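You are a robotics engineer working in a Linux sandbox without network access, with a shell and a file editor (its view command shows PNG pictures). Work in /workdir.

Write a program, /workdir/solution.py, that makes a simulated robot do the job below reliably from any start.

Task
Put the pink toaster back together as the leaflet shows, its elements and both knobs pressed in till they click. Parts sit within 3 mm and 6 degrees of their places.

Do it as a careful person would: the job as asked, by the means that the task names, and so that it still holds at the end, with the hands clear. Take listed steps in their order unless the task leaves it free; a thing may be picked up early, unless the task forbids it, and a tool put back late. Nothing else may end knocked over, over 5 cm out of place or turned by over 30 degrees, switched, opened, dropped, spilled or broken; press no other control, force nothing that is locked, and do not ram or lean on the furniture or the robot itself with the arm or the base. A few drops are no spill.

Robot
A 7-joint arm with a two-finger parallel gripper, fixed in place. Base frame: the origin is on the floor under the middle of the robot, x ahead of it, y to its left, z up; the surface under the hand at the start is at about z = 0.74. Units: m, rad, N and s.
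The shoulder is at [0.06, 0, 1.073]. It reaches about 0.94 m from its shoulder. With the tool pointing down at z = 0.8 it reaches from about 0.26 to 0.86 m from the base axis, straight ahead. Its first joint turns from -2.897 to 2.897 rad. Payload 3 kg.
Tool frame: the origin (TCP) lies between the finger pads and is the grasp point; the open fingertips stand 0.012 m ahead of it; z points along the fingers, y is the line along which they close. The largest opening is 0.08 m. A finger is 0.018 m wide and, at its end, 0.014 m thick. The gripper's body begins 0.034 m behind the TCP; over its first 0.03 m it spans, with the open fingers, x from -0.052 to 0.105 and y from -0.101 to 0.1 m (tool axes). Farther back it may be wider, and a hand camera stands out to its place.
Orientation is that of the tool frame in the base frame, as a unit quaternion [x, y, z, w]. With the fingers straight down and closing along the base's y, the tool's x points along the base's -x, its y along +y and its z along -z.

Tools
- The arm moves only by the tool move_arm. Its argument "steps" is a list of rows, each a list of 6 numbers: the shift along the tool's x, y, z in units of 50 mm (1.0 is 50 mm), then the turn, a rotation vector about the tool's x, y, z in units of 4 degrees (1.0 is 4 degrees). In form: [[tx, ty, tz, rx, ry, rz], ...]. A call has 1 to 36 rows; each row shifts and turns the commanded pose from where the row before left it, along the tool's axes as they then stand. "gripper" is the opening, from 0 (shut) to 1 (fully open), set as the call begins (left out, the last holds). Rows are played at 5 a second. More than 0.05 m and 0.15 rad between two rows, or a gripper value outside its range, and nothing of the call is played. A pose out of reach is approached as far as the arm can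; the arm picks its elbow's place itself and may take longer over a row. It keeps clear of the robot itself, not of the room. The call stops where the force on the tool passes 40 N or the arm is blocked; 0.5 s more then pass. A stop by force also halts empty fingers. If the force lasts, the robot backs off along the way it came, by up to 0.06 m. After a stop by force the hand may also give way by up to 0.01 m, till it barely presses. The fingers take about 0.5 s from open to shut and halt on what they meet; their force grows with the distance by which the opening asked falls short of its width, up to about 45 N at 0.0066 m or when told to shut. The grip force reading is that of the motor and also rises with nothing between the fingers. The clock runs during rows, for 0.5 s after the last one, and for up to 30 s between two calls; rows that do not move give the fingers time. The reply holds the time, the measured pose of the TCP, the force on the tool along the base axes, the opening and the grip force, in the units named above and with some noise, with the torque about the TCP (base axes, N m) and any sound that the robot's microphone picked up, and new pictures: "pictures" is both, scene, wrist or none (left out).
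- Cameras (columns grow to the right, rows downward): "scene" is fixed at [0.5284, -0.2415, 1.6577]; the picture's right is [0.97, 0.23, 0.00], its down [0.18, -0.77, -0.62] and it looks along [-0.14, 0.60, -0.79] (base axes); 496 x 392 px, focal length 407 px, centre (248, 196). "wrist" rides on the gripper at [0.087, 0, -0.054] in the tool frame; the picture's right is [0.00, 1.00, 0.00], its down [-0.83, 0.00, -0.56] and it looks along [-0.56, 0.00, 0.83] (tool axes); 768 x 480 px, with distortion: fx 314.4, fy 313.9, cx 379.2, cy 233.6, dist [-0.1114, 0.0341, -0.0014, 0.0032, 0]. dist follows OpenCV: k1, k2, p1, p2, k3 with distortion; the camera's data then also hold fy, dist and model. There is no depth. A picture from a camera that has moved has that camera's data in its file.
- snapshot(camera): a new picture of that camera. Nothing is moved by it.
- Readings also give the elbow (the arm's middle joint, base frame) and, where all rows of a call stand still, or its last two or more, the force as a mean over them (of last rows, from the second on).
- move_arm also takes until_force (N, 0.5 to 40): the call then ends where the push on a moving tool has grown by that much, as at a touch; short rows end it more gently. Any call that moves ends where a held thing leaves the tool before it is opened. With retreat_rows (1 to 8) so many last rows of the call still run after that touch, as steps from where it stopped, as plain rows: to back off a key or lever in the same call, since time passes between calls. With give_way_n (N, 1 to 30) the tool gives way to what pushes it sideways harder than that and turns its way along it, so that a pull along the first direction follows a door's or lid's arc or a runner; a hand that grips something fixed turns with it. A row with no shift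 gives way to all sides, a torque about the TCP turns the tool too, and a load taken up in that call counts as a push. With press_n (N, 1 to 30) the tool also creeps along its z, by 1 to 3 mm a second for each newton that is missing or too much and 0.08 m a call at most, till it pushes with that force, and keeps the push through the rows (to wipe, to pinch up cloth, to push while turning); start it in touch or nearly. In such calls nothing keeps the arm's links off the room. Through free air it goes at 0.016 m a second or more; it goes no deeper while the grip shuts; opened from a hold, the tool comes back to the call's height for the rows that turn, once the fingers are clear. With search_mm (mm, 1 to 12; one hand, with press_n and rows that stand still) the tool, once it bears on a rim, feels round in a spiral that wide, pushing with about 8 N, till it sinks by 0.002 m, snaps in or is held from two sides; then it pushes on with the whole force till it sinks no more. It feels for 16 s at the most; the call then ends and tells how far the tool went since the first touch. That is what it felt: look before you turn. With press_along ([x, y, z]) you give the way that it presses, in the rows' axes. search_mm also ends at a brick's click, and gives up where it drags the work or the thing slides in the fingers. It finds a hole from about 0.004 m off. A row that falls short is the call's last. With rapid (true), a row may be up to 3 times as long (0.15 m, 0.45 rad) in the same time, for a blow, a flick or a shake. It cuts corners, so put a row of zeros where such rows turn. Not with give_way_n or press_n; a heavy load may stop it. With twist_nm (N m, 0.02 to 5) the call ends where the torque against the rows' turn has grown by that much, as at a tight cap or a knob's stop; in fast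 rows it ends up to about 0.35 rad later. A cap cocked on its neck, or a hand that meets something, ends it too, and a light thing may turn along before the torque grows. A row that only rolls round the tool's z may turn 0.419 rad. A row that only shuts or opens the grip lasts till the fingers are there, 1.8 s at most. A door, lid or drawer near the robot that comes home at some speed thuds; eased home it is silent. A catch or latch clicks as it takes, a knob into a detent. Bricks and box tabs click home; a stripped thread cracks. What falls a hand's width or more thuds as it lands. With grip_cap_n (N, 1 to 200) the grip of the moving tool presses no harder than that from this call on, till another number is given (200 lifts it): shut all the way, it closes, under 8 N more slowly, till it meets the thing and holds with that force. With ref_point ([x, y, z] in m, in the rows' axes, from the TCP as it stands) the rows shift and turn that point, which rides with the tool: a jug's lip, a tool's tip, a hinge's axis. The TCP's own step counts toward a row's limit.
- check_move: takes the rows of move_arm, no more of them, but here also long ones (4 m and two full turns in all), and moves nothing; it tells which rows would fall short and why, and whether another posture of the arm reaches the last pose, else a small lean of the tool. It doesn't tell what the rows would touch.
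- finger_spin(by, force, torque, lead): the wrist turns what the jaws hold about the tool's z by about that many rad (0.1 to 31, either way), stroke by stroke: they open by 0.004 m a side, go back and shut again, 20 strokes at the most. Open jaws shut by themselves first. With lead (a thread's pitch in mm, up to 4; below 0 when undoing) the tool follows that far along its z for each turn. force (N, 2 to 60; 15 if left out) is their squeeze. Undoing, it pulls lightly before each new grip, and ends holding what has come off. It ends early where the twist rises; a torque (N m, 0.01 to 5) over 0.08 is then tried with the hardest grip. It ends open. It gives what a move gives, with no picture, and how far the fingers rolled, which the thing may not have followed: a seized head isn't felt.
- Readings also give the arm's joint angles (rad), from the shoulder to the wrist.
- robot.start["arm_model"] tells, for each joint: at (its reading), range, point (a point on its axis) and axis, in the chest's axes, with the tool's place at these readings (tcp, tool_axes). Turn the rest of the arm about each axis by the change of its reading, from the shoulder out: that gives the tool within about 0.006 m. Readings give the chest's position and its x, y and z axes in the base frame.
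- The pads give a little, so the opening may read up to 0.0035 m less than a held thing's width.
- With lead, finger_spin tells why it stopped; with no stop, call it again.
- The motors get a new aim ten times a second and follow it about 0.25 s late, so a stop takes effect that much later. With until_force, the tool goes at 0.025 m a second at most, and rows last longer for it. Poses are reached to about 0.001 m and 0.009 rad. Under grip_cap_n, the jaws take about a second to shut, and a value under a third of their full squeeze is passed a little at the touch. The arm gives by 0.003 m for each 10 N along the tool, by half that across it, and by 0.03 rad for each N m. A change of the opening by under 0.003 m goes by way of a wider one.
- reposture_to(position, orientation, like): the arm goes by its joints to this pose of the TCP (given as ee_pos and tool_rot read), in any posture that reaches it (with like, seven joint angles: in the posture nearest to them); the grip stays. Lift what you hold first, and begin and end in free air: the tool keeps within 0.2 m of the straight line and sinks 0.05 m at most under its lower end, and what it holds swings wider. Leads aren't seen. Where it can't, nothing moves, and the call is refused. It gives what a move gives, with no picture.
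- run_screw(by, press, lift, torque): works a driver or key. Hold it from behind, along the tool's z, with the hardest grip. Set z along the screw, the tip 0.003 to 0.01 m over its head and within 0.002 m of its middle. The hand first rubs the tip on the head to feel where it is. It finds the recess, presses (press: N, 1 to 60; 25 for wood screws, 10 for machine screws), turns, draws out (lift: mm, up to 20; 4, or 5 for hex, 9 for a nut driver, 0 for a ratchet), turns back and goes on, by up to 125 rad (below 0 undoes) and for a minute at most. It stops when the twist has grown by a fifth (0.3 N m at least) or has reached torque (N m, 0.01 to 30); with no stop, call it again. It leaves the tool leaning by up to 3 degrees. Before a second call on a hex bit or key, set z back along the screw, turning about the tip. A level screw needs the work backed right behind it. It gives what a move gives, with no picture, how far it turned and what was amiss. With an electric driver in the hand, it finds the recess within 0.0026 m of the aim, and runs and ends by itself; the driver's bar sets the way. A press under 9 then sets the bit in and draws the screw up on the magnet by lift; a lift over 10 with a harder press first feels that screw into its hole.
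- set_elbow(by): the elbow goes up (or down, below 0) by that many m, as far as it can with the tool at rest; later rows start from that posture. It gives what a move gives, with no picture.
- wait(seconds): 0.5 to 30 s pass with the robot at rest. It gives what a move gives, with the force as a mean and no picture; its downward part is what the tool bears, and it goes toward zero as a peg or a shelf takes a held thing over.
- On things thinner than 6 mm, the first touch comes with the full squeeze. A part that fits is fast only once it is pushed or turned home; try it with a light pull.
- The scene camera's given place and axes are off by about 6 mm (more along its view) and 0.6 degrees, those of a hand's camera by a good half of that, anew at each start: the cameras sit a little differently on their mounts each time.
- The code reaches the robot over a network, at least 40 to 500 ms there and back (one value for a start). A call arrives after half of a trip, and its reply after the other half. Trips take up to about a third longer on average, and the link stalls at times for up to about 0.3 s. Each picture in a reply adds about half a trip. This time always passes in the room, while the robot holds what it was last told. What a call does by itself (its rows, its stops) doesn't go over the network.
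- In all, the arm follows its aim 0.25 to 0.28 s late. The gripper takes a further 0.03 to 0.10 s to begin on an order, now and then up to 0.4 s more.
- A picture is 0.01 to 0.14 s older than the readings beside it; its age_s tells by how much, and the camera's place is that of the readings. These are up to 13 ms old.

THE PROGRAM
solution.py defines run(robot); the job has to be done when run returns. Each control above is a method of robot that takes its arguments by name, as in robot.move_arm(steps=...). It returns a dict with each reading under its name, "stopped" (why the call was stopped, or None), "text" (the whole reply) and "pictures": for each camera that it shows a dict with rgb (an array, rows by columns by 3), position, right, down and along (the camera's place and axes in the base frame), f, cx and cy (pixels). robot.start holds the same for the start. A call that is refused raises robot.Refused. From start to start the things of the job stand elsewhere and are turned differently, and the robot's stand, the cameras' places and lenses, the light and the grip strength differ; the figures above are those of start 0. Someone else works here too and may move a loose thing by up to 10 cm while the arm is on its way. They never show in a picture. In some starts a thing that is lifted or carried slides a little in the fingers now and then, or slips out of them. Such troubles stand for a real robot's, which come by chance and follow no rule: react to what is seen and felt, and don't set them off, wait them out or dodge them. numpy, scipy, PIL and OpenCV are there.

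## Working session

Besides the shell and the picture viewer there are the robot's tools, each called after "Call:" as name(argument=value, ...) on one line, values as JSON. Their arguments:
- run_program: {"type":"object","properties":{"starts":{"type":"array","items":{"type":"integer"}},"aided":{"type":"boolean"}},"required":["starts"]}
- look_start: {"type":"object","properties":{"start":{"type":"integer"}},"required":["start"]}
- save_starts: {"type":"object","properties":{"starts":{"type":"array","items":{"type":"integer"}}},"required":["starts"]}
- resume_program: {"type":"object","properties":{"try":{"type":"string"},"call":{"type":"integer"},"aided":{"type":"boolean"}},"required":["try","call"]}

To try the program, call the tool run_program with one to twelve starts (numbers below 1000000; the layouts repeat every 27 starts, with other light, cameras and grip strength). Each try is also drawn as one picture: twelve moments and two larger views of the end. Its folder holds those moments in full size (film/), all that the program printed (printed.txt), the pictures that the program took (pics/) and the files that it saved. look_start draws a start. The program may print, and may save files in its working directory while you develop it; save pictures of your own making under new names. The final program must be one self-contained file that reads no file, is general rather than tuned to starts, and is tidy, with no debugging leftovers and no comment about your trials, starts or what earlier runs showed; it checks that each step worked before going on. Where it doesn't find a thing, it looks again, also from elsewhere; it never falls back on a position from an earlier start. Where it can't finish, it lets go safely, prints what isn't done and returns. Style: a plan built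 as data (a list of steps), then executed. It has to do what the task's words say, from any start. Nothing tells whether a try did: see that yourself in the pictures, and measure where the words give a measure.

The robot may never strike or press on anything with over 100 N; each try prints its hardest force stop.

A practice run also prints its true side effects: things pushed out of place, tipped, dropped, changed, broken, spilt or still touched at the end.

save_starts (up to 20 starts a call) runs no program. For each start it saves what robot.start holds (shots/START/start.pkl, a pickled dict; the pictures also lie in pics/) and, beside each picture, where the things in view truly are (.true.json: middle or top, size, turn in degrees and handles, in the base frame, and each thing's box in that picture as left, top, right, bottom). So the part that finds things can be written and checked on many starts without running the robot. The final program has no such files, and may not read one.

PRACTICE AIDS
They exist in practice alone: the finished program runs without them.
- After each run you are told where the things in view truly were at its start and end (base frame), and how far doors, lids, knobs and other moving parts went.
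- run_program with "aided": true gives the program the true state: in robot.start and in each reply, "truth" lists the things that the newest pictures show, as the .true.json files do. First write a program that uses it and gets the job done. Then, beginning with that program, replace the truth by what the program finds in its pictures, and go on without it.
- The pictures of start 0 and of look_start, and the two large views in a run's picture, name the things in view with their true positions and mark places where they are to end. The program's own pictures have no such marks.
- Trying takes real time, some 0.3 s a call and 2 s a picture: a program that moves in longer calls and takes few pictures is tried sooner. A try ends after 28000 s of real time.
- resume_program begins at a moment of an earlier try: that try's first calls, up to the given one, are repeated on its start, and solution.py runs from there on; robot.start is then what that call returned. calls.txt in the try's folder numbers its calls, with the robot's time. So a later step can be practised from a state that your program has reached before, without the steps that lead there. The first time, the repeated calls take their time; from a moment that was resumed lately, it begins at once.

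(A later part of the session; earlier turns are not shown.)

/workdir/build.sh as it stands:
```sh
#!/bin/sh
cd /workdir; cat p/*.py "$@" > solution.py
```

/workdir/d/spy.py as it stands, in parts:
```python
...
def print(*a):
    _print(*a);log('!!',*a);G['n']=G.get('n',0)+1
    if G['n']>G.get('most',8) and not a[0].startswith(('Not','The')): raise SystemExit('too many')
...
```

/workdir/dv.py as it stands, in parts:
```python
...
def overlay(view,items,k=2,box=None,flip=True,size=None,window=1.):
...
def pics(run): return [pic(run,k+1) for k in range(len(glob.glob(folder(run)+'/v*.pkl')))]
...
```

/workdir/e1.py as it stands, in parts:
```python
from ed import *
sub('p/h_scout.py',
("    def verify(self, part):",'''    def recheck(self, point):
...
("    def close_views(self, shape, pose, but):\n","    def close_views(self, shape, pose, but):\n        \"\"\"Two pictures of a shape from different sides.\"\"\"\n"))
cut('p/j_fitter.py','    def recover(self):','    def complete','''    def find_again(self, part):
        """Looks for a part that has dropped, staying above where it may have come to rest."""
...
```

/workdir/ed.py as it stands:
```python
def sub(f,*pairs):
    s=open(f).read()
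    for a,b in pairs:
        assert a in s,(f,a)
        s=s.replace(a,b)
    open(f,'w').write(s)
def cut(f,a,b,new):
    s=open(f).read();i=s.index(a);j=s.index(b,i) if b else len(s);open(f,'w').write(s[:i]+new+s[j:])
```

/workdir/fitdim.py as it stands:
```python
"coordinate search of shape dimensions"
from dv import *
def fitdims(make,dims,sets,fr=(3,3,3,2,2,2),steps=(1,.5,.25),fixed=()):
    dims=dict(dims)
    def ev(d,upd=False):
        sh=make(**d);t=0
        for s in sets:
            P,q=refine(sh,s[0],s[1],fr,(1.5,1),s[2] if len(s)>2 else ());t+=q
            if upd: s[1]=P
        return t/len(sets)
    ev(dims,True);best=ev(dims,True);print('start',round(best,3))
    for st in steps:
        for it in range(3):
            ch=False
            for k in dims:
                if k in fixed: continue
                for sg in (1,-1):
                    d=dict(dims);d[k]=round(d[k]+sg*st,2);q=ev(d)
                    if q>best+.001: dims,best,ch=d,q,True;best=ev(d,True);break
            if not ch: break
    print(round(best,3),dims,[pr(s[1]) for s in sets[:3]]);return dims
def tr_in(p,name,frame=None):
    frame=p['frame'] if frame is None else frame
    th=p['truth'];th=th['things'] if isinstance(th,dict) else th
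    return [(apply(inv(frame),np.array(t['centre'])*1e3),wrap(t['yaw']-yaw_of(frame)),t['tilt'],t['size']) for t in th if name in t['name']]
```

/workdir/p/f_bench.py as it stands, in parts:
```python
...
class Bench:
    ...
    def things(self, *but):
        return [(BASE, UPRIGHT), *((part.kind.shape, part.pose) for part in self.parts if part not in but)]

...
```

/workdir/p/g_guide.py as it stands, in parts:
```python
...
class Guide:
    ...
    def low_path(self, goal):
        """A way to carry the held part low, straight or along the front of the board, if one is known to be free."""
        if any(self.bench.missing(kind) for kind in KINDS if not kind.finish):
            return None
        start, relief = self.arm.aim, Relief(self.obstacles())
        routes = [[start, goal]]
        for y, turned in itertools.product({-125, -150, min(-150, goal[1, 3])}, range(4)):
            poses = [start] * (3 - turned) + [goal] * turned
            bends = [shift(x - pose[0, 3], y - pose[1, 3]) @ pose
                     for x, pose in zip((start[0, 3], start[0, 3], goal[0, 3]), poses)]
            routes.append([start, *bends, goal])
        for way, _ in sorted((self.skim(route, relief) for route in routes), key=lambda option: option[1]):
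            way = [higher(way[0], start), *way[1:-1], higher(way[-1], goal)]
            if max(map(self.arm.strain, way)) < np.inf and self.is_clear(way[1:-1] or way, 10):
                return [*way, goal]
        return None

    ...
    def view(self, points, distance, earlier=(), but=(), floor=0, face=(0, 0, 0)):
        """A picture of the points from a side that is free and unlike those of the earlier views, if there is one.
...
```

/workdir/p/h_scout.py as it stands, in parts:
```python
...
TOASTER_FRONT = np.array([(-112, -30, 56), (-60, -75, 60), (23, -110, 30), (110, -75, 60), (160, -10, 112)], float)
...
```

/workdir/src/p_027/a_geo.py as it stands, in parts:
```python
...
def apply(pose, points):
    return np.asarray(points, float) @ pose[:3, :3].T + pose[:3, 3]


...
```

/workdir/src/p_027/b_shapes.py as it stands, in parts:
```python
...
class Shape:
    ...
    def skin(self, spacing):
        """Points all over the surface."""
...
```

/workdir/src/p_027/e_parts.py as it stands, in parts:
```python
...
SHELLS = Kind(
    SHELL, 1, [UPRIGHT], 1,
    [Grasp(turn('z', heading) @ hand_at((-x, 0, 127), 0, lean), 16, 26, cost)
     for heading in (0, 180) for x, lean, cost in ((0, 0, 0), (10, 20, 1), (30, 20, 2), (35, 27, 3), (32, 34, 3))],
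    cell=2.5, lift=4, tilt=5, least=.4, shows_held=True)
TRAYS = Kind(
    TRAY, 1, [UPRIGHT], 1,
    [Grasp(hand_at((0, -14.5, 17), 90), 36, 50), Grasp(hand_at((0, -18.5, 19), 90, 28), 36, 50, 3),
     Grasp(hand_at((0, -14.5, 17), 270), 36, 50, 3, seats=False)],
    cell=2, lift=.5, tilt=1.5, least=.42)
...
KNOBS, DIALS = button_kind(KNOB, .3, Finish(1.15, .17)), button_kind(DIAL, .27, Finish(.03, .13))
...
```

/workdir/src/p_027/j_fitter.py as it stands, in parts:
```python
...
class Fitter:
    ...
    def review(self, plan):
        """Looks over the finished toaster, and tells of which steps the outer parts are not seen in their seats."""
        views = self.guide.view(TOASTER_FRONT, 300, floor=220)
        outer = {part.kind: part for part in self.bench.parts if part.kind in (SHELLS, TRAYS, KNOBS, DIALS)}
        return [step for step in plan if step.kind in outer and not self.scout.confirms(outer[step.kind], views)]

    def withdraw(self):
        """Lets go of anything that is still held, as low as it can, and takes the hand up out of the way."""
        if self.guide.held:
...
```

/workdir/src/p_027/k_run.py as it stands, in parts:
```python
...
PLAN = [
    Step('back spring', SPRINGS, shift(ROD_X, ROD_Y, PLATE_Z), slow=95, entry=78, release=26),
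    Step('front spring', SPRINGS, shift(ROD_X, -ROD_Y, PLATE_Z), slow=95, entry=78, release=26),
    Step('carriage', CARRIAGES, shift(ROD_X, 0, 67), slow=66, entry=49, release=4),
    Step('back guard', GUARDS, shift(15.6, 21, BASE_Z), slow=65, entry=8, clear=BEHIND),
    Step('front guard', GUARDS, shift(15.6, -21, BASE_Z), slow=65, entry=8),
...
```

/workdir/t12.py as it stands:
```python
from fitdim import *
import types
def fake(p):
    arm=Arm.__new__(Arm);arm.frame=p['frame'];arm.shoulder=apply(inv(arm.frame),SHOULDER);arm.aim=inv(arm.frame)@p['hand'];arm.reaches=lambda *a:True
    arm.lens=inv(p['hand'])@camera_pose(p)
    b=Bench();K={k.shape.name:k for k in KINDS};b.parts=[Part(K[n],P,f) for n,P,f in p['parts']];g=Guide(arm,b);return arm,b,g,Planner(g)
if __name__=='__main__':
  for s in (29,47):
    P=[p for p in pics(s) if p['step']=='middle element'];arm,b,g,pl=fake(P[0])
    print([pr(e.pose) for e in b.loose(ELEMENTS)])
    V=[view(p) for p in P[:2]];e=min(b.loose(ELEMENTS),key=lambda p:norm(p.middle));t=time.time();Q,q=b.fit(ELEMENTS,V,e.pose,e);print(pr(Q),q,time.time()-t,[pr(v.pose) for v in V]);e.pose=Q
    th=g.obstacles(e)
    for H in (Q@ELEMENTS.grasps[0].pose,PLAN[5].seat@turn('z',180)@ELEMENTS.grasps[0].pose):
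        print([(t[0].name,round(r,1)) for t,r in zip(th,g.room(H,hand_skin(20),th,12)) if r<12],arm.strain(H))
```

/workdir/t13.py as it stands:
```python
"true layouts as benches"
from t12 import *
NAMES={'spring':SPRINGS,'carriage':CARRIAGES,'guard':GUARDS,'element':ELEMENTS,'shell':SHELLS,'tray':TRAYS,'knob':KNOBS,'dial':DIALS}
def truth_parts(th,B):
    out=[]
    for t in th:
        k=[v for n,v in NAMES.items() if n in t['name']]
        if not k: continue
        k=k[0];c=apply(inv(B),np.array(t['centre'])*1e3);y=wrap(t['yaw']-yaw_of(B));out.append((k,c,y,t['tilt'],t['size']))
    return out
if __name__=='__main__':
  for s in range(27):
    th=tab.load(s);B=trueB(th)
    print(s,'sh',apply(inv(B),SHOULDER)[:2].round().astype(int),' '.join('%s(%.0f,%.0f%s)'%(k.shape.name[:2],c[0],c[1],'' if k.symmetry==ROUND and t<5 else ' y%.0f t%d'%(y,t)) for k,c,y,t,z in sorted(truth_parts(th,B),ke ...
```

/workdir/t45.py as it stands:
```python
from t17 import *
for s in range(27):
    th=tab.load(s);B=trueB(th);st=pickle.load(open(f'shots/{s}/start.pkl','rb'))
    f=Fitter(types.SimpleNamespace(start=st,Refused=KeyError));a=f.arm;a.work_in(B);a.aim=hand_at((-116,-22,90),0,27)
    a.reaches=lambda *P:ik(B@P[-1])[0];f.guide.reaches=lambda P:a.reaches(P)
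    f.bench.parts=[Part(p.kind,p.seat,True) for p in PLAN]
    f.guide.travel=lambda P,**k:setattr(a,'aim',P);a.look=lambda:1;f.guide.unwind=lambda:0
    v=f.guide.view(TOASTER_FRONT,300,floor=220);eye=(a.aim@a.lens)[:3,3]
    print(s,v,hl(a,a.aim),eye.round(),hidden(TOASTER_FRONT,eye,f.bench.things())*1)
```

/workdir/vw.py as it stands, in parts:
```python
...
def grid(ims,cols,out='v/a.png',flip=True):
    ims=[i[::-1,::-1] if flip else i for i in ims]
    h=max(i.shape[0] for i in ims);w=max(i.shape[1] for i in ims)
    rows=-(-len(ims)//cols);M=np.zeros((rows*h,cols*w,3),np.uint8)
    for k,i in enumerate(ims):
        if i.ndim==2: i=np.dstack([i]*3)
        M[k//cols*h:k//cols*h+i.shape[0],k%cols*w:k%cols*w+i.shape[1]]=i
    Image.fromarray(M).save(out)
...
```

```bash
cd /workdir && grep -A8 'PIC.*review' runs/027_start539/log.txt | cut -c1-150 | head -12; cat > t49.py <<'E'
from t12 import *
ims=[]
for s in (539,534):
    p=[p for p in pics(s) if p['tag']=='review'][0];arm,b,g,pl=fake(p)
    ims.append(overlay(view(p),[(q.kind.shape,q.pose) for q in b.parts if q.kind in (KNOBS,DIALS,TRAYS)],k=1))
grid(ims,2,flip=False)
E
python3 t49.py
```

```text
573 PIC 106 review
SHOWS True 0.69 shell [24 0 95] y-0 t0 true+[0.3 -1. 0.4] y0 t0 d [1.1 -0.1 0.1]
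SHOWS True 0.63 tray [23 -22 19] y0 t0 true+[0.4 1.5 -0.6] y0 t0 d [-0. 1.2 -0.2]
SHOWS False 0.32 knob [156 0 95] y165 t0 true+[-1.2 0. 0.4] y60 t2 d [-1.2 -0.4 -0.2]
575 t889 travel<view [181.5 13.7 184.6] h30 l-24 e[1.8 -0.1 -0.1] F[0 0 0] w79.8 q[0.8 0.6 -0.9 1.9 0.8 1.3 0.6] b62
576 set_elbow t890 [0.8 0.6 -0.9 1.9 0.8 1.3 0.6] > [0.5 0.5 -0.6 1.9 0.7 1.2 0.7] dp [0. -0.2 0.1]
577 PIC 107 confirms
579 t896 travel<view [172.8 -9.2 187.3] h150 l6 e[0.1 0.6 0.5] F[0 0 0] w79.8 q[0.5 0.2 -0.4 2.2 0.3 0.7 -1.1] b39
580 PIC 108 confirms
```

View /workdir/v/a.png

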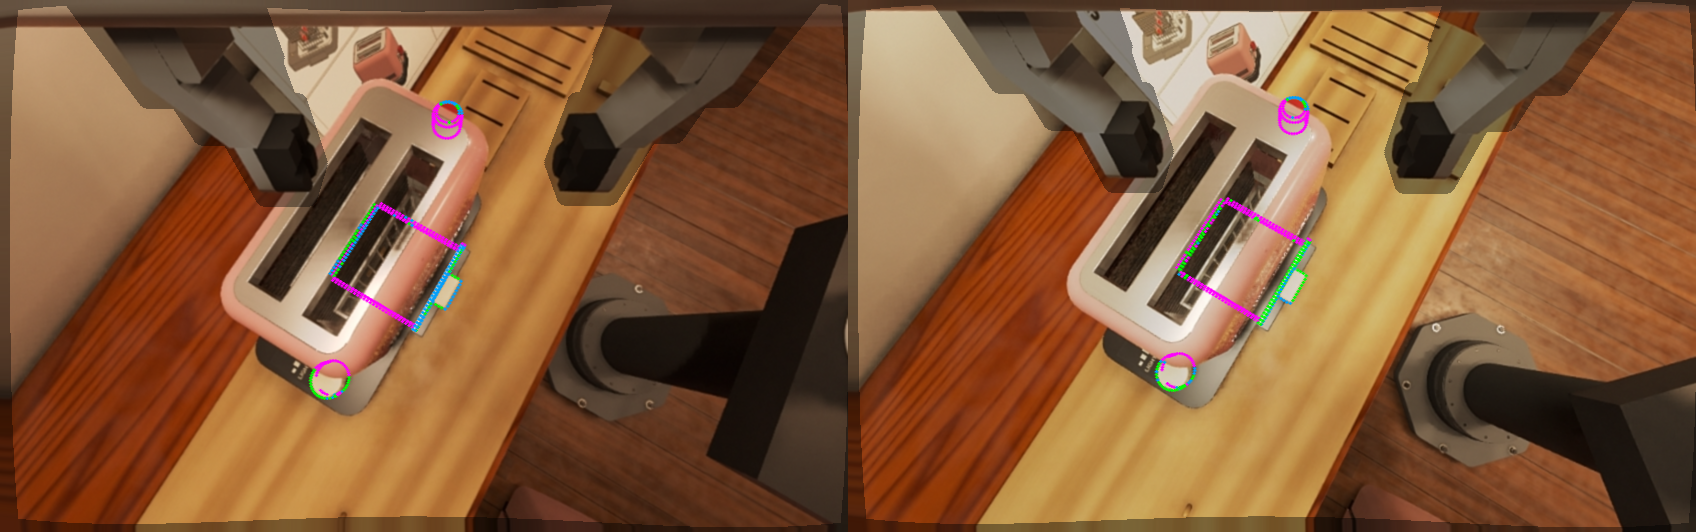

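```bash
cd /workdir && python3 - <<'E'
from ed import *
s=open('p/h_scout.py').read();import re
open('p/h_scout.py','w').write(re.sub(r'TOASTER_FRONT = .*\n','',s))
cut('p/j_fitter.py','        views = self.guide.view(TOASTER_FRONT','        return [step for step in plan','''        outer = {part.kind: part for part in self.bench.parts if part.kind in (SHELLS, TRAYS, KNOBS, DIALS)}
        buttons = [outer[KNOBS], outer[DIALS]]
        points = np.vstack([apply(part.pose, part.kind.shape.skin(8)) for part in buttons])
        views = self.guide.view(points, 330, but=buttons, floor=220)
''')
sub('t45.py',("v=f.guide.view(TOASTER_FRONT,300,floor=220);","f.scout.confirms=lambda *a:1;v=f.review(PLAN);TOASTER_FRONT=np.vstack([apply(p.pose,p.kind.shape.skin(8)) for p in f.bench.parts[-2:]]);"),("f.bench.things())*1","f.bench.things(*f.bench.parts[-2:])).mean().round(2)"))
E
OMP_NUM_THREADS=1 python3 t45.py | awk '{$1="";print}' | sort | uniq -c | sort -rn | head -30
```

```text
      6  [] [ 8 -106 361] h90 l-9 [ 8. -183. 427.] 0.02
      3  [] [ 8 -105 361] h90 l-9 [ 8. -182. 427.] 0.02
      2  [] [ 9 -105 361] h90 l-9 [ 8. -182. 427.] 0.02
      2  [] [ 8 -105 361] h90 l-9 [ 8. -183. 427.] 0.02
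      2  [] [ 8 -105 361] h90 l-9 [ 8. -182. 428.] 0.02
      2  [] [ 7 -106 361] h90 l-9 [ 8. -183. 427.] 0.02
      1  [] [ 9 -106 361] h90 l-9 [ 9. -183. 427.] 0.02
      1  [] [ 9 -105 362] h90 l-9 [ 9. -182. 427.] 0.02
      1  [] [ 9 -105 361] h90 l-9 [ 9. -182. 427.] 0.02
      1  [] [ 9 -105 361] h90 l-9 [ 8. -183. 427.] 0.02
      1  [] [ 8 -107 366] h90 l-9 [ 8. -183. 427.] 0.02
      1  [] [ 8 -105 362] h90 l-9 [ 8. -182. 428.] 0.02
      1  [] [ 8 -105 361] h90 l-9 [ 9. -182. 427.] 0.02
      1  [] [ 7 -106 361] h90 l-9 [ 8. -182. 427.] 0.02
      1  [] [ 7 -106 361] h90 l-9 [ 7. -183. 427.] 0.02
      1  [] [ 7 -105 361] h90 l-9 [ 8. -182. 427.] 0.02
```

```bash
cd /workdir && (V=1 R=1 OMP_NUM_THREADS=1 python3 t17.py $(seq 0 13) > o1.txt 2>&1 & V=1 R=1 OMP_NUM_THREADS=1 python3 t17.py $(seq 14 26) > o2.txt 2>&1; wait); cat o1.txt o2.txt > o_after.txt; python3 - <<'E'
import re
A={l.split()[0]:l for l in open('o_before.txt') if l[0].isdigit()};B={l.split()[0]:l for l in open('o_after.txt') if l[0].isdigit()}
for k in A:
    a,b=[[re.sub(r' +',' ',x.strip()) for x in re.sub(r'^\d+ \d+s ','',d[k]).split('|')] for d in (A,B)]
    for x in a:
        if x not in b: print(k,'-',x)
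    for x in b:
        if x not in a: print(k,'+',x)
E
grep -E '^   (knob|dial|spring)' o_after.txt | sed -n '1~6p' | cut -c1-190 | head -24
```

```text
4 - lever knob [-152 -143 18] h30 l27>[161 -1 103] h165 l27 c4,0
4 + lever knob [-151 -137 18] h315 l27>[161 -1 103] h165 l27 c5,0
5 - lever knob [ -68 -194 18] h42 l27>[161 -1 103] h165 l27 c4,0
5 - dial [-177 -165 20] h57 l36>[-116 -25 50] h30 l36 c2,4
5 + lever knob [ -59 -189 18] h192 l27>[161 -1 103] h165 l27 c5,0
5 + dial [-170 -158 18] h207 l27>[-115 -23 48] h15 l27 c3,9
8 - dial [-157 -175 20] h65 l36>[-116 -25 50] h30 l36 c2,4
8 + dial [-154 -164 18] h275 l27>[-116 -22 48] h0 l27 c3,7
11 - lever knob [ -81 -187 18] h34 l27>[161 -1 103] h165 l27 c4,0
11 + lever knob [ -82 -182 18] h334 l27>[161 -1 103] h165 l27 c6,0
12 - dial [-147 -177 20] h44 l36>[-116 -25 50] h30 l36 c3,3
12 + dial [-146 -169 18] h299 l27>[-116 -22 48] h0 l27 c3,6
13 - PARK guard [ 89 -193 82] h30 l45>[ 100 -165 74] h180 l-45
13 + PARK guard [ 89 -193 82] h210 l-45>[ 100 -165 74] h0 l45
14 - dial [-232 -210 20] h47 l36>[-116 -25 50] h30 l36 c2,3
14 + dial [-225 -202 18] h227 l27>[-115 -23 48] h15 l27 c3,6
15 - lever knob [-170 -21 18] h8 l27>[161 0 103] h180 l27 c6,0
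15 - dial [-143 -180 20] h60 l36>[-116 -25 50] h30 l36 c3,4
15 + lever knob [-170 -18 18] h338 l27>[161 0 103] h180 l27 c7,0
15 + dial [-142 -171 18] h300 l27>[-116 -22 48] h0 l27 c3,7
16 - dial [-177 -78 18] h43 l27>[-116 -22 48] h0 l27 c4,7
16 + dial [-175 -80 18] h73 l27>[-116 -22 48] h0 l27 c5,7
17 - lever knob [ -63 -189 18] h17 l27>[161 -1 103] h165 l27 c5,0
17 + lever knob [ -63 -185 18] h332 l27>[161 -1 103] h165 l27 c6,0
19 - dial [-144 -179 20] h45 l36>[-116 -25 50] h30 l36 c2,3
19 + dial [-136 -172 18] h210 l27>[-116 -22 48] h0 l27 c3,6
21 - dial [-171 -105 18] h45 l27>[-115 -23 48] h15 l27 c3,8
21 + dial [-170 -105 18] h60 l27>[-115 -23 48] h15 l27 c3,8
24 - lever knob [-149 -134 18] h59 l27>[161 0 103] h180 l27 c3,0
24 + lever knob [-149 -127 18] h314 l27>[161 0 103] h180 l27 c5,0
25 - dial [-130 -182 20] h55 l36>[-116 -25 50] h30 l36 c3,4
25 + dial [-122 -174 18] h220 l27>[-116 -22 48] h0 l27 c3,7
   spring 0.1s 13 -163,-78,61 -134,-67,61 -104,-56,54 -75,-45,54 -45,-34,54 -16,-23,54 13,-12,70 43,-1,116 72,10,132 102,21,133 102,21,133
   spring 0.1s 12 -85,-170,45 -64,-149,45 -44,-128,45 -23,-107,46 -2,-85,54 19,-64,70 39,-43,70 60,-22,116 81,-0,132 102,21,133 102,21,133
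   knob 0.1s 16 -136,-162,110 -109,-148,136 -82,-133,147 -55,-119,159 -28,-104,173 -1,-89,176 26,-75,176 53,-60,176 80,-45,176 107,-31,176 134,-16,176 161,-1,176 161,-1,165
   spring 0.1s 12 -114,-170,45 -90,-149,45 -66,-128,45 -42,-106,46 -18,-85,54 6,-64,70 30,-43,70 54,-21,116 78,-0,132 102,21,133 102,21,133
   spring 0.1s 11 79,-200,45 82,-175,45 85,-149,45 89,-123,76 92,-97,79 95,-71,111 99,-45,132 102,-20,133 102,-20,133
   dial 0.2s 41 -170,-158,46 -170,-154,46 -170,-149,78 -170,-145,45 -170,-140,45 -170,-136,45 -170,-132,45 -170,-127,46 -142,-125,45 -115,-23,164
   spring 0.1s 13 -203,-130,45 -173,-119,45 -142,-108,45 -112,-97,46 -81,-86,54 -51,-76,54 -20,-65,70 10,-54,70 41,-43,116 71,-32,132 102,-21,133 102,-21,133
   spring 0.1s 12 -164,-114,45 -134,-104,45 -105,-93,46 -75,-83,54 -46,-73,54 -16,-62,70 13,-52,70 43,-42,116 72,-31,132 102,-21,133 102,-21,133
   knob 0.1s 19 -52,-201,45 -63,-188,45 -74,-176,45 -85,-164,45 -97,-151,45 -108,-139,45 -119,-126,81 -130,-114,81 -142,-102,81 -153,-89,81 -164,-77,81 -175,-65,45 -186,-52,45 -198,-40,45 -2
   knob 0.1s 25 164,-171,124 164,-167,123 164,-163,72 164,-159,45 164,-154,45 164,-150,45 161,-150,45 161,-91,82 161,-31,164 161,-1,165
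   dial 0.2s 41 185,-174,45 165,-150,46 125,-150,46 85,-150,50 45,-150,45 5,-150,45 -35,-150,46 -76,-150,46 -116,-150,46 -116,-22,164
   spring 0.1s 11 79,-202,45 82,-174,45 85,-146,54 88,-118,65 91,-90,88 94,-62,132 97,-34,132 100,-6,132 103,22,133 103,22,133
   knob 0.1s 13 38,-192,45 38,-158,45 38,-125,45 38,-125,45 8,-125,45 -21,-125,45 -51,-125,45 -81,-125,45 -110,-125,45 -140,-125,45 -140,-150,45 -140,-175,45 -140,-175,25
   spring 0.1s 12 -115,-173,45 -91,-156,45 -67,-139,45 -43,-122,45 -19,-106,46 5,-89,70 29,-72,70 53,-55,116 77,-38,132 102,-21,133 102,-21,133
   knob 0.1s 8 -13,-177,98 -45,-177,98 -76,-176,98 -108,-176,45 -140,-175,45 -140,-175,25
   dial 0.2s 53 -219,-180,45 -214,-125,46 -202,-125,46 -190,-125,45 -177,-125,45 -165,-125,99 -153,-125,71 -140,-125,45 -128,-125,46 -116,-125,46
   spring 0.1s 13 -132,-191,45 -106,-172,45 -80,-153,45 -54,-134,45 -28,-115,45 -2,-97,70 24,-78,70 50,-59,116 76,-40,132 102,-21,133 102,-21,133
   knob 0.1s 19 157,-131,108 157,-130,108 157,-129,45 157,-128,45 157,-126,45 157,-125,45 157,-125,45 161,-125,45 161,-94,82 161,-63,164 161,-32,164 161,-1,165 161,-1,165
   spring 0.1s 12 -119,94,52 -91,85,54 -64,76,54 -36,67,54 -9,57,56 19,48,56 46,39,116 74,30,132 102,21,133 102,21,133
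   knob 0.1s 8 81,-187,95 106,-184,107 130,-181,107 155,-178,107 180,-175,78 180,-175,25
   dial 0.1s 20 137,-150,45 137,-150,45 74,-150,45 11,-150,45 -53,-150,45 -116,-150,45 -116,-108,46 -116,-67,164 -116,-25,164
   spring 0.1s 12 -180,-21,46 -149,-21,57 -117,-21,57 -86,-21,58 -55,-21,70 -24,-21,70 8,-21,70 39,-21,116 70,-21,132 102,-21,133 102,-21,133
```

```bash
cd /workdir && sed -i 's/itertools.product({-125, -150, min(-150, goal\[1, 3\])}, range(4))/itertools.product({-125, -150, -178, min(-150, goal[1, 3])}, range(4))/' p/g_guide.py && (V=1 R=1 OMP_NUM_THREADS=1 python3 t17.py $(seq 0 13) > o1.txt 2>&1 & V=1 R=1 OMP_NUM_THREADS=1 python3 t17.py $(seq 14 26) > o2.txt 2>&1; wait); cat o1.txt o2.txt > o_after2.txt; diff <(grep '^   ' o_after.txt | sed 's/ [0-9.]*s / /') <(grep '^   ' o_after2.txt| sed 's/ [0-9.]*s / /') | grep '^>' | cut -c1-200; echo; grep -E '^   knob' o_after2.txt | grep '16[45]$' | cut -c13-200
```

```text
>    knob 30 -136,-162,45 -136,-178,60 -136,-178,65 -136,-178,45 -103,-178,45 -37,-178,45 29,-178,45 95,-178,45 161,-178,45 161,-119,45 161,-60,164 161,-1,165
>    dial 30 12,-176,45 -19,-178,45 -114,-178,45 -208,-178,45 -240,-158,46 -240,-127,45 -240,-97,45 -240,-66,45 -240,-36,45 -240,-5,46
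>    knob 47 -151,-137,120 -151,-144,97 -151,-151,45 -151,-158,63 -151,-164,45 -151,-171,46 -151,-178,46 -47,-178,45 92,-178,45 161,-119,45 161,-1,165
>    knob 25 -59,-189,65 -59,-185,45 -59,-180,45 -59,-178,45 4,-178,45 67,-178,45 129,-178,45 161,-149,45 161,-90,82 161,-31,164 161,-1,165
>    knob 41 -142,-171,60 -142,-172,46 -142,-174,45 -142,-175,45 -143,-177,46 -143,-178,46 -41,-178,45 93,-178,45 161,-119,45 161,-1,165
>    knob 34 -236,-1,45 -236,-54,45 -236,-107,45 -236,-160,45 -203,-178,45 -104,-178,45 -5,-178,45 95,-178,45 161,-149,45 161,-60,164 161,-1,165
>    knob 31 -136,-172,45 -136,-178,60 -136,-178,65 -136,-178,45 -103,-178,45 -37,-178,45 29,-178,45 95,-178,45 161,-178,45 161,-119,45 161,-60,164 161,-1,165
>    knob 29 -138,-204,45 -138,-178,45 -138,-178,45 -138,-178,45 -138,-178,45 -105,-178,45 -38,-178,45 28,-178,45 94,-178,45 161,-178,45 161,-119,45 161,-60,164 161,-1,165
>    knob 26 -133,-189,48 -133,-185,48 -133,-180,45 -133,-178,45 -68,-178,45 -3,-178,45 63,-178,45 128,-178,45 161,-149,45 161,-90,82 161,-31,164 161,-1,165
>    knob 44 -149,-127,132 -149,-137,111 -149,-147,45 -149,-157,104 -149,-168,46 -149,-178,46 -46,-178,45 92,-178,45 161,-119,53 161,-0,165

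 29 -249,-20,45 -249,-90,45 -249,-125,47 -190,-125,46 -131,-125,46 -73,-125,105 -14,-125,107 45,-125,116 103,-125,119 162,-125,47 162,-63,164 162,-2,165
 30 -136,-162,45 -136,-178,60 -136,-178,65 -136,-178,45 -103,-178,45 -37,-178,45 29,-178,45 95,-178,45 161,-178,45 161,-119,45 161,-60,164 161,-1,165
 15 -122,-194,127 -96,-177,139 -71,-159,151 -45,-142,159 -19,-124,159 7,-107,173 32,-89,176 58,-71,176 84,-54,176 109,-36,176 135,-19,176 161,-1,176 161,-1,165
 16 -176,-200,45 -148,-184,65 -120,-167,124 -92,-151,136 -64,-134,136 -36,-117,161 -7,-101,173 21,-84,176 49,-68,176 77,-51,176 105,-34,176 133,-18,176 161,-1,176 161,-1,165
 47 -151,-137,120 -151,-144,97 -151,-151,45 -151,-158,63 -151,-164,45 -151,-171,46 -151,-178,46 -47,-178,45 92,-178,45 161,-119,45 161,-1,165
 25 -59,-189,65 -59,-185,45 -59,-180,45 -59,-178,45 4,-178,45 67,-178,45 129,-178,45 161,-149,45 161,-90,82 161,-31,164 161,-1,165
 16 -173,-195,45 -145,-179,65 -118,-163,112 -90,-147,139 -62,-130,151 -34,-114,161 -6,-98,173 22,-82,176 49,-66,176 77,-50,176 105,-34,176 133,-17,176 161,-1,176 161,-1,165
 41 -142,-171,60 -142,-172,46 -142,-174,45 -142,-175,45 -143,-177,46 -143,-178,46 -41,-178,45 93,-178,45 161,-119,45 161,-1,165
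 15 184,-172,45 184,-163,45 184,-154,45 184,-144,45 184,-135,45 184,-125,45 184,-125,45 161,-125,53 161,-94,94 161,-62,164 161,-31,164 161,-0,165 161,-0,165
 30 -220,-20,45 -220,-125,45 -151,-125,45 -47,-125,45 57,-125,45 161,-125,45 161,-94,45 161,-63,152 161,-32,164 161,-1,165
 25 164,-171,124 164,-167,123 164,-163,72 164,-159,45 164,-154,45 164,-150,45 161,-150,45 161,-91,82 161,-31,164 161,-1,165
 39 -82,-182,136 -82,-125,136 -51,-125,137 -21,-125,137 9,-125,128 40,-125,122 70,-125,124 100,-125,122 130,-125,123 161,-125,46 161,-32,164
 34 -236,-1,45 -236,-54,45 -236,-107,45 -236,-160,45 -203,-178,45 -104,-178,45 -5,-178,45 95,-178,45 161,-149,45 161,-60,164 161,-1,165
 15 -78,-195,110 -54,-175,136 -31,-156,139 -7,-137,147 17,-117,161 41,-98,176 65,-79,176 89,-59,176 113,-40,176 137,-21,176 161,-1,176 161,-1,165
 16 -136,-172,94 -109,-157,136 -82,-141,136 -55,-126,147 -28,-110,173 -1,-95,176 26,-79,176 53,-64,176 80,-48,176 107,-32,176 134,-17,176 161,-1,176 161,-1,165
 50 -170,-18,46 -170,-125,46 -170,-125,46 -170,-125,45 -170,-125,45 -170,-125,115 -170,-125,128 -170,-125,112 -37,-125,136 95,-125,136 161,-62,164
 31 -136,-172,45 -136,-178,60 -136,-178,65 -136,-178,45 -103,-178,45 -37,-178,45 29,-178,45 95,-178,45 161,-178,45 161,-119,45 161,-60,164 161,-1,165
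 39 -63,-185,136 -63,-125,136 -35,-125,145 -7,-125,142 21,-125,130 49,-125,128 77,-125,128 105,-125,124 133,-125,126 161,-125,46 161,-32,164
 29 -138,-204,45 -138,-178,45 -138,-178,45 -138,-178,45 -138,-178,45 -105,-178,45 -38,-178,45 28,-178,45 94,-178,45 161,-178,45 161,-119,45 161,-60,164 161,-1,165
 35 -293,94,45 -293,0,45 -293,-94,45 -263,-125,46 -172,-125,63 -81,-125,123 10,-125,132 100,-125,129 161,-94,82 161,-1,165
 19 157,-131,108 157,-130,108 157,-129,45 157,-128,45 157,-126,45 157,-125,45 157,-125,45 161,-125,45 161,-94,82 161,-63,164 161,-32,164 161,-1,165 161,-1,165
 26 -133,-189,48 -133,-185,48 -133,-180,45 -133,-178,45 -68,-178,45 -3,-178,45 63,-178,45 128,-178,45 161,-149,45 161,-90,82 161,-31,164 161,-1,165
 17 184,-171,45 184,-165,45 184,-158,45 184,-152,45 184,-145,45 184,-138,45 184,-132,45 184,-125,45 184,-125,45 161,-125,53 161,-94,94 161,-62,164 161,-31,164 161,-0,165 161,-0,165
 44 -149,-127,132 -149,-137,111 -149,-147,45 -149,-157,104 -149,-168,46 -149,-178,46 -46,-178,45 92,-178,45 161,-119,53 161,-0,165
 14 -63,-200,110 -40,-180,136 -18,-160,139 4,-140,147 27,-121,155 49,-101,173 71,-81,176 94,-61,176 116,-41,176 138,-21,176 161,-1,176 161,-1,165
 32 -260,20,45 -260,-67,45 -260,-125,46 -176,-125,46 -92,-125,116 -8,-125,132 77,-125,128 161,-125,46 161,-32,164
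```

```bash
cd /workdir && mkdir -p src/p_028 && cp p/*.py src/p_028/ && ./build.sh && python3 -m pyflakes solution.py 2>&1 | head; ./build.sh d/spy.py && python3 -c "import ast;ast.parse(open('solution.py').read())" && awk 'length>120' p/*.py | wc -l
```

```text
python3.13: No module named pyflakes
0
```

Call:
run_program(starts=[557,556,543,544,547,548], aided=true)

```text
start 557: the program ran to its end; ended at 1151 s after 579 calls; force stops 0; side effects: none; picture: runs/028_start557/film.png
truly, at the start (base frame, m): copper spring middle [0.155, 0.445, 0.767], turned -59.0 degrees; copper spring middle [0.194, 0.57, 0.767], turned 112.0 degrees; bread carriage middle [0.429, 0.101, 0.773], turned -45.0 degrees; wire guard middle [0.548, 0.18, 0.79], turned 45.0 degrees; wire guard middle [0.598, 0.131, 0.79], turned 45.0 degrees; pink toaster shell middle [0.098, 0.656, 0.817], turned -45.0 degrees; crumb tray middle [-0.016, 0.574, 0.762], turned 45.0 degrees; heating element middle [0.44, 0.288, 0.801], turned 45.0 degrees; heating element middle [0.47, 0.258, 0.801], turned 45.0 degrees; heating element middle [0.501, 0.228, 0.801], turned 45.0 degrees; red lever knob middle [0.141, 0.34, 0.762], turned -58.0 degrees; cream dial middle [0.029, 0.455, 0.761], turned -116.0 degrees; toaster base middle [0.309, 0.426, 0.81], turned -45.0 degrees; toaster parts board middle [0.274, 0.38, 0.754], turned -45.0 degrees
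truly, at the end (base frame, m): bread carriage middle [0.358, 0.387, 0.832], turned -45.0 degrees; wire guard middle [0.34, 0.435, 0.82], turned 135.0 degrees; wire guard middle [0.31, 0.406, 0.82], turned 135.0 degrees; pink toaster shell middle [0.331, 0.415, 0.847], turned -45.0 degrees; crumb tray middle [0.316, 0.4, 0.77], turned -45.0 degrees; heating element middle [0.322, 0.424, 0.832], turned 135.0 degrees; heating element middle [0.351, 0.453, 0.832], turned 135.0 degrees; heating element middle [0.292, 0.394, 0.832], turned 135.0 degrees; red lever knob middle [0.423, 0.322, 0.847], turned 136.0 degrees; toaster base middle [0.309, 0.426, 0.81], turned -45.0 degrees; toaster parts board middle [0.274, 0.38, 0.754], turned -45.0 degrees; toaster leaflet middle [0.672, 0.339, 0.873], turned -45.0 degrees
truly, parts that move: pink mailer front wall turns from 90 (shut) to 0 (open) degrees: -0.5 at the start, -0.5 to -0.5 on the way, -0.5 at the end; pink mailer left front ear turns from 90 (shut) to 0 (open) degrees: -0.1 at the start, -0.1 to -0.1 on the way, -0.1 at the end
back spring: the spring is not where it was
front spring: the spring slipped out of the fingers
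The toaster is together.

start 556: the program ran to its end; ended at 1208 s after 631 calls; force stops 0; side effects: none; picture: runs/028_start556/film.png
truly, at the start (base frame, m): copper spring middle [0.349, 0.672, 0.755], turned -87.0 degrees; bread carriage middle [0.429, 0.242, 0.773], turned -45.0 degrees; wire guard middle [0.548, 0.322, 0.79], turned 45.0 degrees; wire guard middle [0.659, 0.201, 0.784], turned -39.0 degrees; pink toaster shell middle [0.098, 0.798, 0.817], turned -45.0 degrees; crumb tray middle [-0.015, 0.716, 0.762], turned 45.0 degrees; heating element middle [0.44, 0.43, 0.801], turned 45.0 degrees; heating element middle [0.47, 0.399, 0.801], turned 45.0 degrees; heating element middle [0.501, 0.369, 0.801], turned 45.0 degrees; red lever knob middle [0.18, 0.457, 0.762], turned -154.0 degrees; cream dial middle [0.139, 0.643, 0.761], turned 133.0 degrees; toaster leaflet middle [0.672, 0.48, 0.873], turned -45.0 degrees; toaster parts board middle [0.274, 0.521, 0.754], turned -45.0 degrees; toaster base middle [0.309, 0.567, 0.81], turned -45.0 degrees
truly, at the end (base frame, m): bread carriage middle [0.359, 0.529, 0.832], turned -45.0 degrees; wire guard middle [0.339, 0.578, 0.82], turned 135.0 degrees; wire guard middle [0.309, 0.548, 0.82], turned 135.0 degrees; pink toaster shell middle [0.33, 0.556, 0.847], turned -45.0 degrees; crumb tray middle [0.315, 0.542, 0.77], turned -45.0 degrees; heating element middle [0.322, 0.565, 0.832], turned 135.0 degrees; heating element middle [0.352, 0.595, 0.832], turned 135.0 degrees; heating element middle [0.292, 0.536, 0.832], turned 135.0 degrees; red lever knob middle [0.423, 0.464, 0.847], turned 163.0 degrees; cream dial middle [0.22, 0.636, 0.791], turned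 60.0 degrees; toaster base middle [0.309, 0.568, 0.81], turned -45.0 degrees; toaster parts board middle [0.274, 0.521, 0.754], turned -45.0 degrees; toaster leaflet middle [0.672, 0.48, 0.873], turned -45.0 degrees
truly, parts that move: top dresser drawer slides from 0 (shut) to 475 (open) mm: 0 at the start, 0 to 0 on the way, 0 at the end; pink mailer front wall turns from 90 (shut) to 0 (open) degrees: -0 at the start, -0 to -0 on the way, -0 at the end; pink mailer left front ear turns from 90 (shut) to 0 (open) degrees: 0 at the start, 0 to 0 on the way, 0 at the end; pink mailer right front ear turns from 90 (shut) to 0 (open) degrees: -0.1 at the start, -0.1 to -0.1 on the way, -0.1 at the end
carriage: the carriage slipped out of the fingers
back element: the element slipped out of the fingers
The toaster is together.

start 543: the program ran to its end; ended at 888 s after 536 calls; force stops 0; side effects: none; picture: runs/028_start543/film.png
truly, at the start (base frame, m): copper spring middle [0.781, 0.442, 0.755], turned 118.0 degrees; copper spring middle [0.507, 0.397, 0.767], turned 63.0 degrees; bread carriage middle [0.525, -0.032, 0.773], turned -90.0 degrees; wire guard middle [0.665, -0.06, 0.79], turned 0.0 degrees; wire guard middle [0.665, -0.13, 0.79], turned 0.0 degrees; pink toaster shell middle [0.683, 0.595, 0.817], turned -90.0 degrees; crumb tray middle [0.545, 0.617, 0.762], turned 0.0 degrees; heating element middle [0.665, 0.093, 0.801], turned 0.0 degrees; heating element middle [0.665, 0.05, 0.801], turned 0.0 degrees; heating element middle [0.665, 0.007, 0.801], turned 0.0 degrees; red lever knob middle [0.474, 0.463, 0.762], turned -12.0 degrees; cream dial middle [0.501, 0.271, 0.761], turned -119.0 degrees;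 toaster parts board middle [0.612, 0.275, 0.754], turned -90.0 degrees; toaster base middle [0.67, 0.283, 0.81], turned -90.0 degrees; toaster leaflet middle [0.865, -0.035, 0.873], turned -90.0 degrees
truly, at the end (base frame, m): bread carriage middle [0.677, 0.22, 0.832], turned -90.0 degrees; wire guard middle [0.698, 0.268, 0.82], turned 90.0 degrees; pink toaster shell middle [0.676, 0.259, 0.847], turned -90.0 degrees; crumb tray middle [0.656, 0.26, 0.77], turned -90.0 degrees; heating element middle [0.677, 0.272, 0.832], turned 90.0 degrees; heating element middle [0.719, 0.272, 0.832], turned 90.0 degrees; red lever knob middle [0.677, 0.129, 0.847], turned -58.0 degrees; cream dial middle [0.655, 0.394, 0.791], turned -45.0 degrees; toaster base middle [0.67, 0.282, 0.81], turned -90.0 degrees; toaster parts board middle [0.612, 0.275, 0.754], turned -90.0 degrees
truly, parts that move: pink mailer front wall turns from 90 (shut) to 0 (open) degrees: -0.5 at the start, -0.5 to -0.5 on the way, -0.5 at the end; pink mailer left front ear turns from 90 (shut) to 0 (open) degrees: -0.1 at the start, -0.1 to -0.1 on the way, -0.1 at the end
The toaster is together.

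start 544: the program ran to its end; ended at 985 s after 563 calls; force stops 0; side effects: none; picture: runs/028_start544/film.png
truly, at the start (base frame, m): copper spring middle [0.262, 0.27, 0.767], turned 154.0 degrees; copper spring middle [0.242, 0.328, 0.767], turned -159.0 degrees; bread carriage middle [0.465, 0.136, 0.773], turned -45.0 degrees; wire guard middle [0.583, 0.216, 0.79], turned 45.0 degrees; wire guard middle [0.681, 0.064, 0.753], turned -165.0 degrees; pink toaster shell middle [0.133, 0.692, 0.817], turned -45.0 degrees; crumb tray middle [0.02, 0.61, 0.762], turned 45.0 degrees; heating element middle [0.475, 0.324, 0.801], turned 45.0 degrees; heating element middle [0.506, 0.293, 0.801], turned 45.0 degrees; heating element middle [0.536, 0.263, 0.801], turned 45.0 degrees; red lever knob middle [0.146, 0.472, 0.762], turned 105.0 degrees; cream dial middle [0.148, 0.387, 0.761], turned 71.0 degrees; toaster base middle [0.345, 0.461, 0.81], turned -45.0 degrees; toaster parts board middle [0.309, 0.415, 0.754], turned -45.0 degrees; toaster leaflet middle [0.693, 0.395, 0.873], turned -45.0 degrees
truly, at the end (base frame, m): bread carriage middle [0.394, 0.422, 0.832], turned -45.0 degrees; wire guard middle [0.374, 0.471, 0.82], turned 135.0 degrees; wire guard middle [0.345, 0.441, 0.82], turned 135.0 degrees; pink toaster shell middle [0.366, 0.45, 0.847], turned -45.0 degrees; crumb tray middle [0.351, 0.436, 0.77], turned -45.0 degrees; heating element middle [0.357, 0.459, 0.832], turned 135.0 degrees; heating element middle [0.387, 0.489, 0.832], turned 135.0 degrees; heating element middle [0.327, 0.429, 0.832], turned 135.0 degrees; red lever knob middle [0.458, 0.357, 0.847], turned -45.0 degrees; cream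 dial middle [0.255, 0.53, 0.791], turned -154.0 degrees; toaster base middle [0.345, 0.461, 0.81], turned -45.0 degrees; toaster parts board middle [0.309, 0.415, 0.754], turned -45.0 degrees; toaster leaflet middle [0.693, 0.395, 0.873], turned -45.0 degrees
truly, parts that move: top dresser drawer slides from 0 (shut) to 475 (open) mm: 0 at the start, 0 to 0 on the way, 0 at the end; second dresser drawer slides from 0 (shut) to 475 (open) mm: 0 at the start, 0 to 0 on the way, 0 at the end; pink mailer front wall turns from 90 (shut) to 0 (open) degrees: -0 at the start, -0 to -0 on the way, -0 at the end; pink mailer left front ear turns from 90 (shut) to 0 (open) degrees: 0.1 at the start, 0.1 to 0.1 on the way, 0.1 at the end
The toaster is together.

start 547: the program ran to its end; ended at 837 s after 513 calls; force stops 0; side effects: none; picture: runs/028_start547/film.png
truly, at the start (base frame, m): copper spring middle [0.199, 0.619, 0.767], turned -112.0 degrees; copper spring middle [0.079, 0.554, 0.767], turned 133.0 degrees; bread carriage middle [0.429, 0.172, 0.773], turned -45.0 degrees; wire guard middle [0.666, 0.134, 0.778], turned -140.0 degrees; wire guard middle [0.598, 0.201, 0.79], turned 45.0 degrees; pink toaster shell middle [0.098, 0.727, 0.817], turned -45.0 degrees; crumb tray middle [-0.015, 0.645, 0.762], turned 45.0 degrees; heating element middle [0.44, 0.359, 0.801], turned 45.0 degrees; heating element middle [0.47, 0.329, 0.801], turned 45.0 degrees; heating element middle [0.501, 0.298, 0.801], turned 45.0 degrees; red lever knob middle [0.378, 0.579, 0.75], turned 6.0 degrees; cream dial middle [0.149, 0.395, 0.761], turned -10.0 degrees; toaster base middle [0.309, 0.497, 0.81], turned -45.0 degrees; toaster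 parts board middle [0.274, 0.45, 0.754], turned -45.0 degrees; toaster leaflet middle [0.672, 0.42, 0.873], turned -45.0 degrees
truly, at the end (base frame, m): bread carriage middle [0.358, 0.457, 0.832], turned -45.0 degrees; wire guard middle [0.31, 0.477, 0.82], turned -45.0 degrees; wire guard middle [0.34, 0.507, 0.82], turned 135.0 degrees; pink toaster shell middle [0.331, 0.485, 0.847], turned -45.0 degrees; crumb tray middle [0.315, 0.471, 0.77], turned -45.0 degrees; heating element middle [0.322, 0.494, 0.832], turned 135.0 degrees; heating element middle [0.352, 0.524, 0.832], turned 135.0 degrees; heating element middle [0.292, 0.465, 0.832], turned 135.0 degrees; red lever knob middle [0.423, 0.393, 0.847], turned 141.0 degrees; toaster base middle [0.309, 0.497, 0.81], turned -45.0 degrees; toaster parts board middle [0.274, 0.45, 0.754], turned -45.0 degrees; toaster leaflet middle [0.672, 0.42, 0.873], turned -45.0 degrees
truly, parts that move: top dresser drawer slides from 0 (shut) to 475 (open) mm: 0 at the start, 0 to 0 on the way, 0 at the end; pink mailer front wall turns from 90 (shut) to 0 (open) degrees: -0.1 at the start, -0.1 to -0.1 on the way, -0.1 at the end; pink mailer left front ear turns from 90 (shut) to 0 (open) degrees: -0.1 at the start, -0.1 to -0.1 on the way, -0.1 at the end
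The toaster is together.

start 548: the program ran to its end; ended at 1068 s after 617 calls; force stops 0; side effects: none; picture: runs/028_start548/film.png
truly, at the start (base frame, m): copper spring middle [0.463, 0.447, 0.767], turned 168.0 degrees; copper spring middle [0.4, 0.335, 0.767], turned -82.0 degrees; bread carriage middle [0.425, -0.032, 0.773], turned -90.0 degrees; wire guard middle [0.565, -0.06, 0.79], turned 0.0 degrees; wire guard middle [0.539, -0.223, 0.753], turned 166.0 degrees; pink toaster shell middle [0.583, 0.595, 0.817], turned -90.0 degrees; crumb tray middle [0.445, 0.617, 0.762], turned 0.0 degrees; heating element middle [0.565, 0.093, 0.801], turned 0.0 degrees; heating element middle [0.565, 0.05, 0.801], turned 0.0 degrees; heating element middle [0.565, 0.007, 0.801], turned 0.0 degrees; red lever knob middle [0.403, 0.208, 0.762], turned 149.0 degrees; cream dial middle [0.408, 0.437, 0.761], turned -85.0 degrees; toaster leaflet middle [0.765, -0.035, 0.873], turned -90.0 degrees
truly, at the end (base frame, m): bread carriage middle [0.577, 0.22, 0.832], turned -90.0 degrees; wire guard middle [0.598, 0.268, 0.82], turned 90.0 degrees; pink toaster shell middle [0.578, 0.259, 0.847], turned -90.0 degrees; crumb tray middle [0.556, 0.26, 0.77], turned -90.0 degrees; heating element middle [0.577, 0.272, 0.832], turned 90.0 degrees; heating element middle [0.619, 0.272, 0.832], turned 90.0 degrees; red lever knob middle [0.577, 0.129, 0.847], turned 87.0 degrees; cream dial middle [0.555, 0.394, 0.791], turned -102.0 degrees; toaster base middle [0.57, 0.282, 0.81], turned -90.0 degrees; toaster parts board middle [0.512, 0.275, 0.754], turned -90.0 degrees
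truly, parts that move: top dresser drawer slides from 0 (shut) to 475 (open) mm: 0 at the start, 0 to 0 on the way, 0 at the end; pink mailer front wall turns from 90 (shut) to 0 (open) degrees: -0.1 at the start, -0.1 to -0.1 on the way, -0.1 at the end; pink mailer left front ear turns from 90 (shut) to 0 (open) degrees: -0 at the start, -0 to -0 on the way, -0 at the end
front guard: the place for the guard is not free
The toaster is together.
```

```bash
cd /workdir; for s in 557 556 543 544 547 548; do echo == $s; sed -n '/PIC.*review/,$p' runs/028_start$s/log.txt | grep -E 'SHOWS|END' | cut -c1-110; done; grep -B16 -A3 'not free' runs/028_start548/log.txt | grep -v -E 'travel<view|PIC .* (cover|inspect)' | cut -c1-170; grep -h -E 'DROP|ease' runs/028_*/log.txt | cut -c1-150
```

```text
== 557
SHOWS True 0.75 shell [24 0 95] y-0 t0 true+[0.6 0.3 -0. ] y0 t0 d [-0.8 -0.1 -1.2]
SHOWS True 0.75 tray [23 -22 19] y0 t0 true+[0.8 1.6 -1. ] y0 t0 d [0.5 0.8 -0.1]
SHOWS False 0.39 knob [156 0 95] y165 t0 true+[-1. -0.3 -0. ] y-179 t2 d [-0.8 -0.3 -0.1]
SHOWS True 0.52 knob [156 0 95] y165 t0 true+[-1. -0.3 -0. ] y-179 t2 d [-1.2 -0. -0.2]
SHOWS True 0.35 dial [-111 -22 39] y0 t0 true+[0.4 -0.6 -0. ] y19 t0 d [-0.2 -0.8 -0. ]
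END cpu 187 wall 1830 MB 436
== 556
SHOWS True 0.77 shell [23 0 95] y0 t0 true+[1. -0.8 0.8] y0 t0 d [-0.7 -0.7 -1.1]
SHOWS True 0.73 tray [23 -22 19] y0 t0 true+[0.4 1.2 -0.2] y0 t0 d [-0.2 1.4 -0.1]
SHOWS False 0.32 knob [156 0 95] y165 t0 true+[-0.7 -0.1 0.8] y-152 t2 d [-0.7 0.3 -0.1]
SHOWS True 0.52 knob [156 0 95] y165 t0 true+[-0.7 -0.1 0.8] y-152 t2 d [-1.1 0.2 -0.7]
SHOWS True 0.39 dial [-111 -22 39] y0 t0 true+[0.7 -0.3 0.8] y105 t0 d [-0.5 -0.3 0. ]
END cpu 245 wall 2113 MB 436
== 543
SHOWS True 0.56 shell [23 0 95] y-0 t0 true+[0.6 -1. 0.7] y0 t0 d [0.9 -1.4 -0.3]
SHOWS True 0.46 tray [23 -22 19] y0 t0 true+[-0.3 1.5 -0.3] y0 t0 d [0.2 0.2 0.1]
SHOWS True 0.37 knob [156 0 95] y165 t0 true+[-1.9 0.2 0.7] y32 t2 d [-1.7 -0.3 -0.3]
SHOWS True 0.46 dial [-111 -22 39] y30 t0 true+[-0.2 -0.4 0.7] y45 t0 d [-0.6 0.1 0.1]
END cpu 139 wall 1483 MB 406
== 544
SHOWS True 0.77 shell [24 0 95] y-0 t0 true+[0.4 0.6 0.1] y0 t0 d [-0.2 -0.4 -0.8]
SHOWS True 0.69 tray [23 -22 19] y0 t0 true+[-0.2 2.6 -0.9] y0 t0 d [0. 0.9 -0. ]
SHOWS False 0.37 knob [156 0 95] y165 t0 true+[-1.3 -0.1 0.1] y0 t2 d [-0.5 0.1 -0.1]
SHOWS True 0.51 knob [156 0 95] y165 t0 true+[-1.3 -0.1 0.1] y0 t2 d [-1.2 0.2 -0.5]
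SHOWS True 0.32 dial [-111 -22 39] y0 t0 true+[-0.6 0.4 0.1] y-109 t0 d [0. -0.7 -0. ]
END cpu 167 wall 1878 MB 432
== 547
SHOWS True 0.76 shell [24 0 95] y-0 t0 true+[0.6 -0. 0.1] y0 t0 d [-0. -1.1 -0.9]
SHOWS True 0.65 tray [23 -22 19] y0 t0 true+[-0.7 1.2 -0.9] y0 t0 d [-0.3 1. -0.1]
SHOWS False 0.36 knob [156 0 95] y165 t0 true+[-1.8 0.1 0.1] y-174 t2 d [-0.8 -0.3 -0.1]
SHOWS True 0.48 knob [156 0 95] y165 t0 true+[-1.8 0.1 0.1] y-174 t2 d [-1.1 -0.2 0.2]
SHOWS True 0.39 dial [-111 -22 39] y0 t0 true+[-0.3 -0.3 0.1] y-130 t0 d [0.3 -0.5 -0.1]
END cpu 136 wall 1376 MB 448
== 548
SHOWS True 0.72 shell [23 0 95] y0 t0 true+[1. 1.2 0.1] y0 t0 d [1.2 0.5 -0.1]
SHOWS True 0.57 tray [23 -22 19] y0 t0 true+[0.1 1.7 -0.9] y0 t0 d [0.5 0.2 -0.3]
SHOWS True 0.49 knob [156 0 95] y180 t0 true+[-1.5 0.3 0.1] y177 t2 d [-1.2 0.1 -0.2]
SHOWS True 0.54 dial [-111 -22 39] y30 t0 true+[0.1 -0.1 0.1] y-12 t0 d [0. 0.5 0. ]
END cpu 187 wall 1715 MB 409
223 set_elbow t405 [-0. 0.6 0.8 2.1 -0.1 0.7 1.3] > [0.4 0.5 0.4 2.1 0.3 0.8 1. ] dp [0. 0.1 0.2]
227 set_elbow t414 [0.4 0.4 0.5 2.1 -0.5 0.8 -0.8] > [0.6 0.4 0.3 2.1 -0.4 0.7 -0.9] dp [0.1 0. 0. ]
FIT measure 0.00 dial [-153 -169 9] y0 t0 true+[74.5 37.8 -0.2] y17 t0 d [0. 0.2 0. ]
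INSPECT False dial [-153 -169 9] y0 t0 true+[74.5 37.9 -0.2] y17 t0
SURVEY shell [-311 6 65] | element [277 -12 49] | element [191 -12 49] | element [234 -12 49] | guard [16 21 68] | guard [508 -39 2] | carriage [64 0 80] | tray [-333 -13
!! front guard: the place for the guard is not free
241 t436 recover<complete [71.5 -213.2 243. ] h210 l-24 e[0.4 0. -0.8] F[0 0 -1] w80.2
DROP carriage carriage [116 -131 61] y0 t0 true+[132. -20.7 -38.2] y0 t6 from [354. -152. 8.]
DROP back element element [215 -124 93] y98 t1 true+[22.6 42.2 -38.6] y90 t14 from [237. -12. 0.]
DROP front spring spring [-54 -23 85] y145 t0 true+[-121.3 13.3 -78.5] y37 t90 from [-183. -29. -0.]
509 t1000 ease<view [23.5 -139.7 144.9] h135 l-0 e[-0.4 -0.9 1. ] F[0 0 0] w0.2
```

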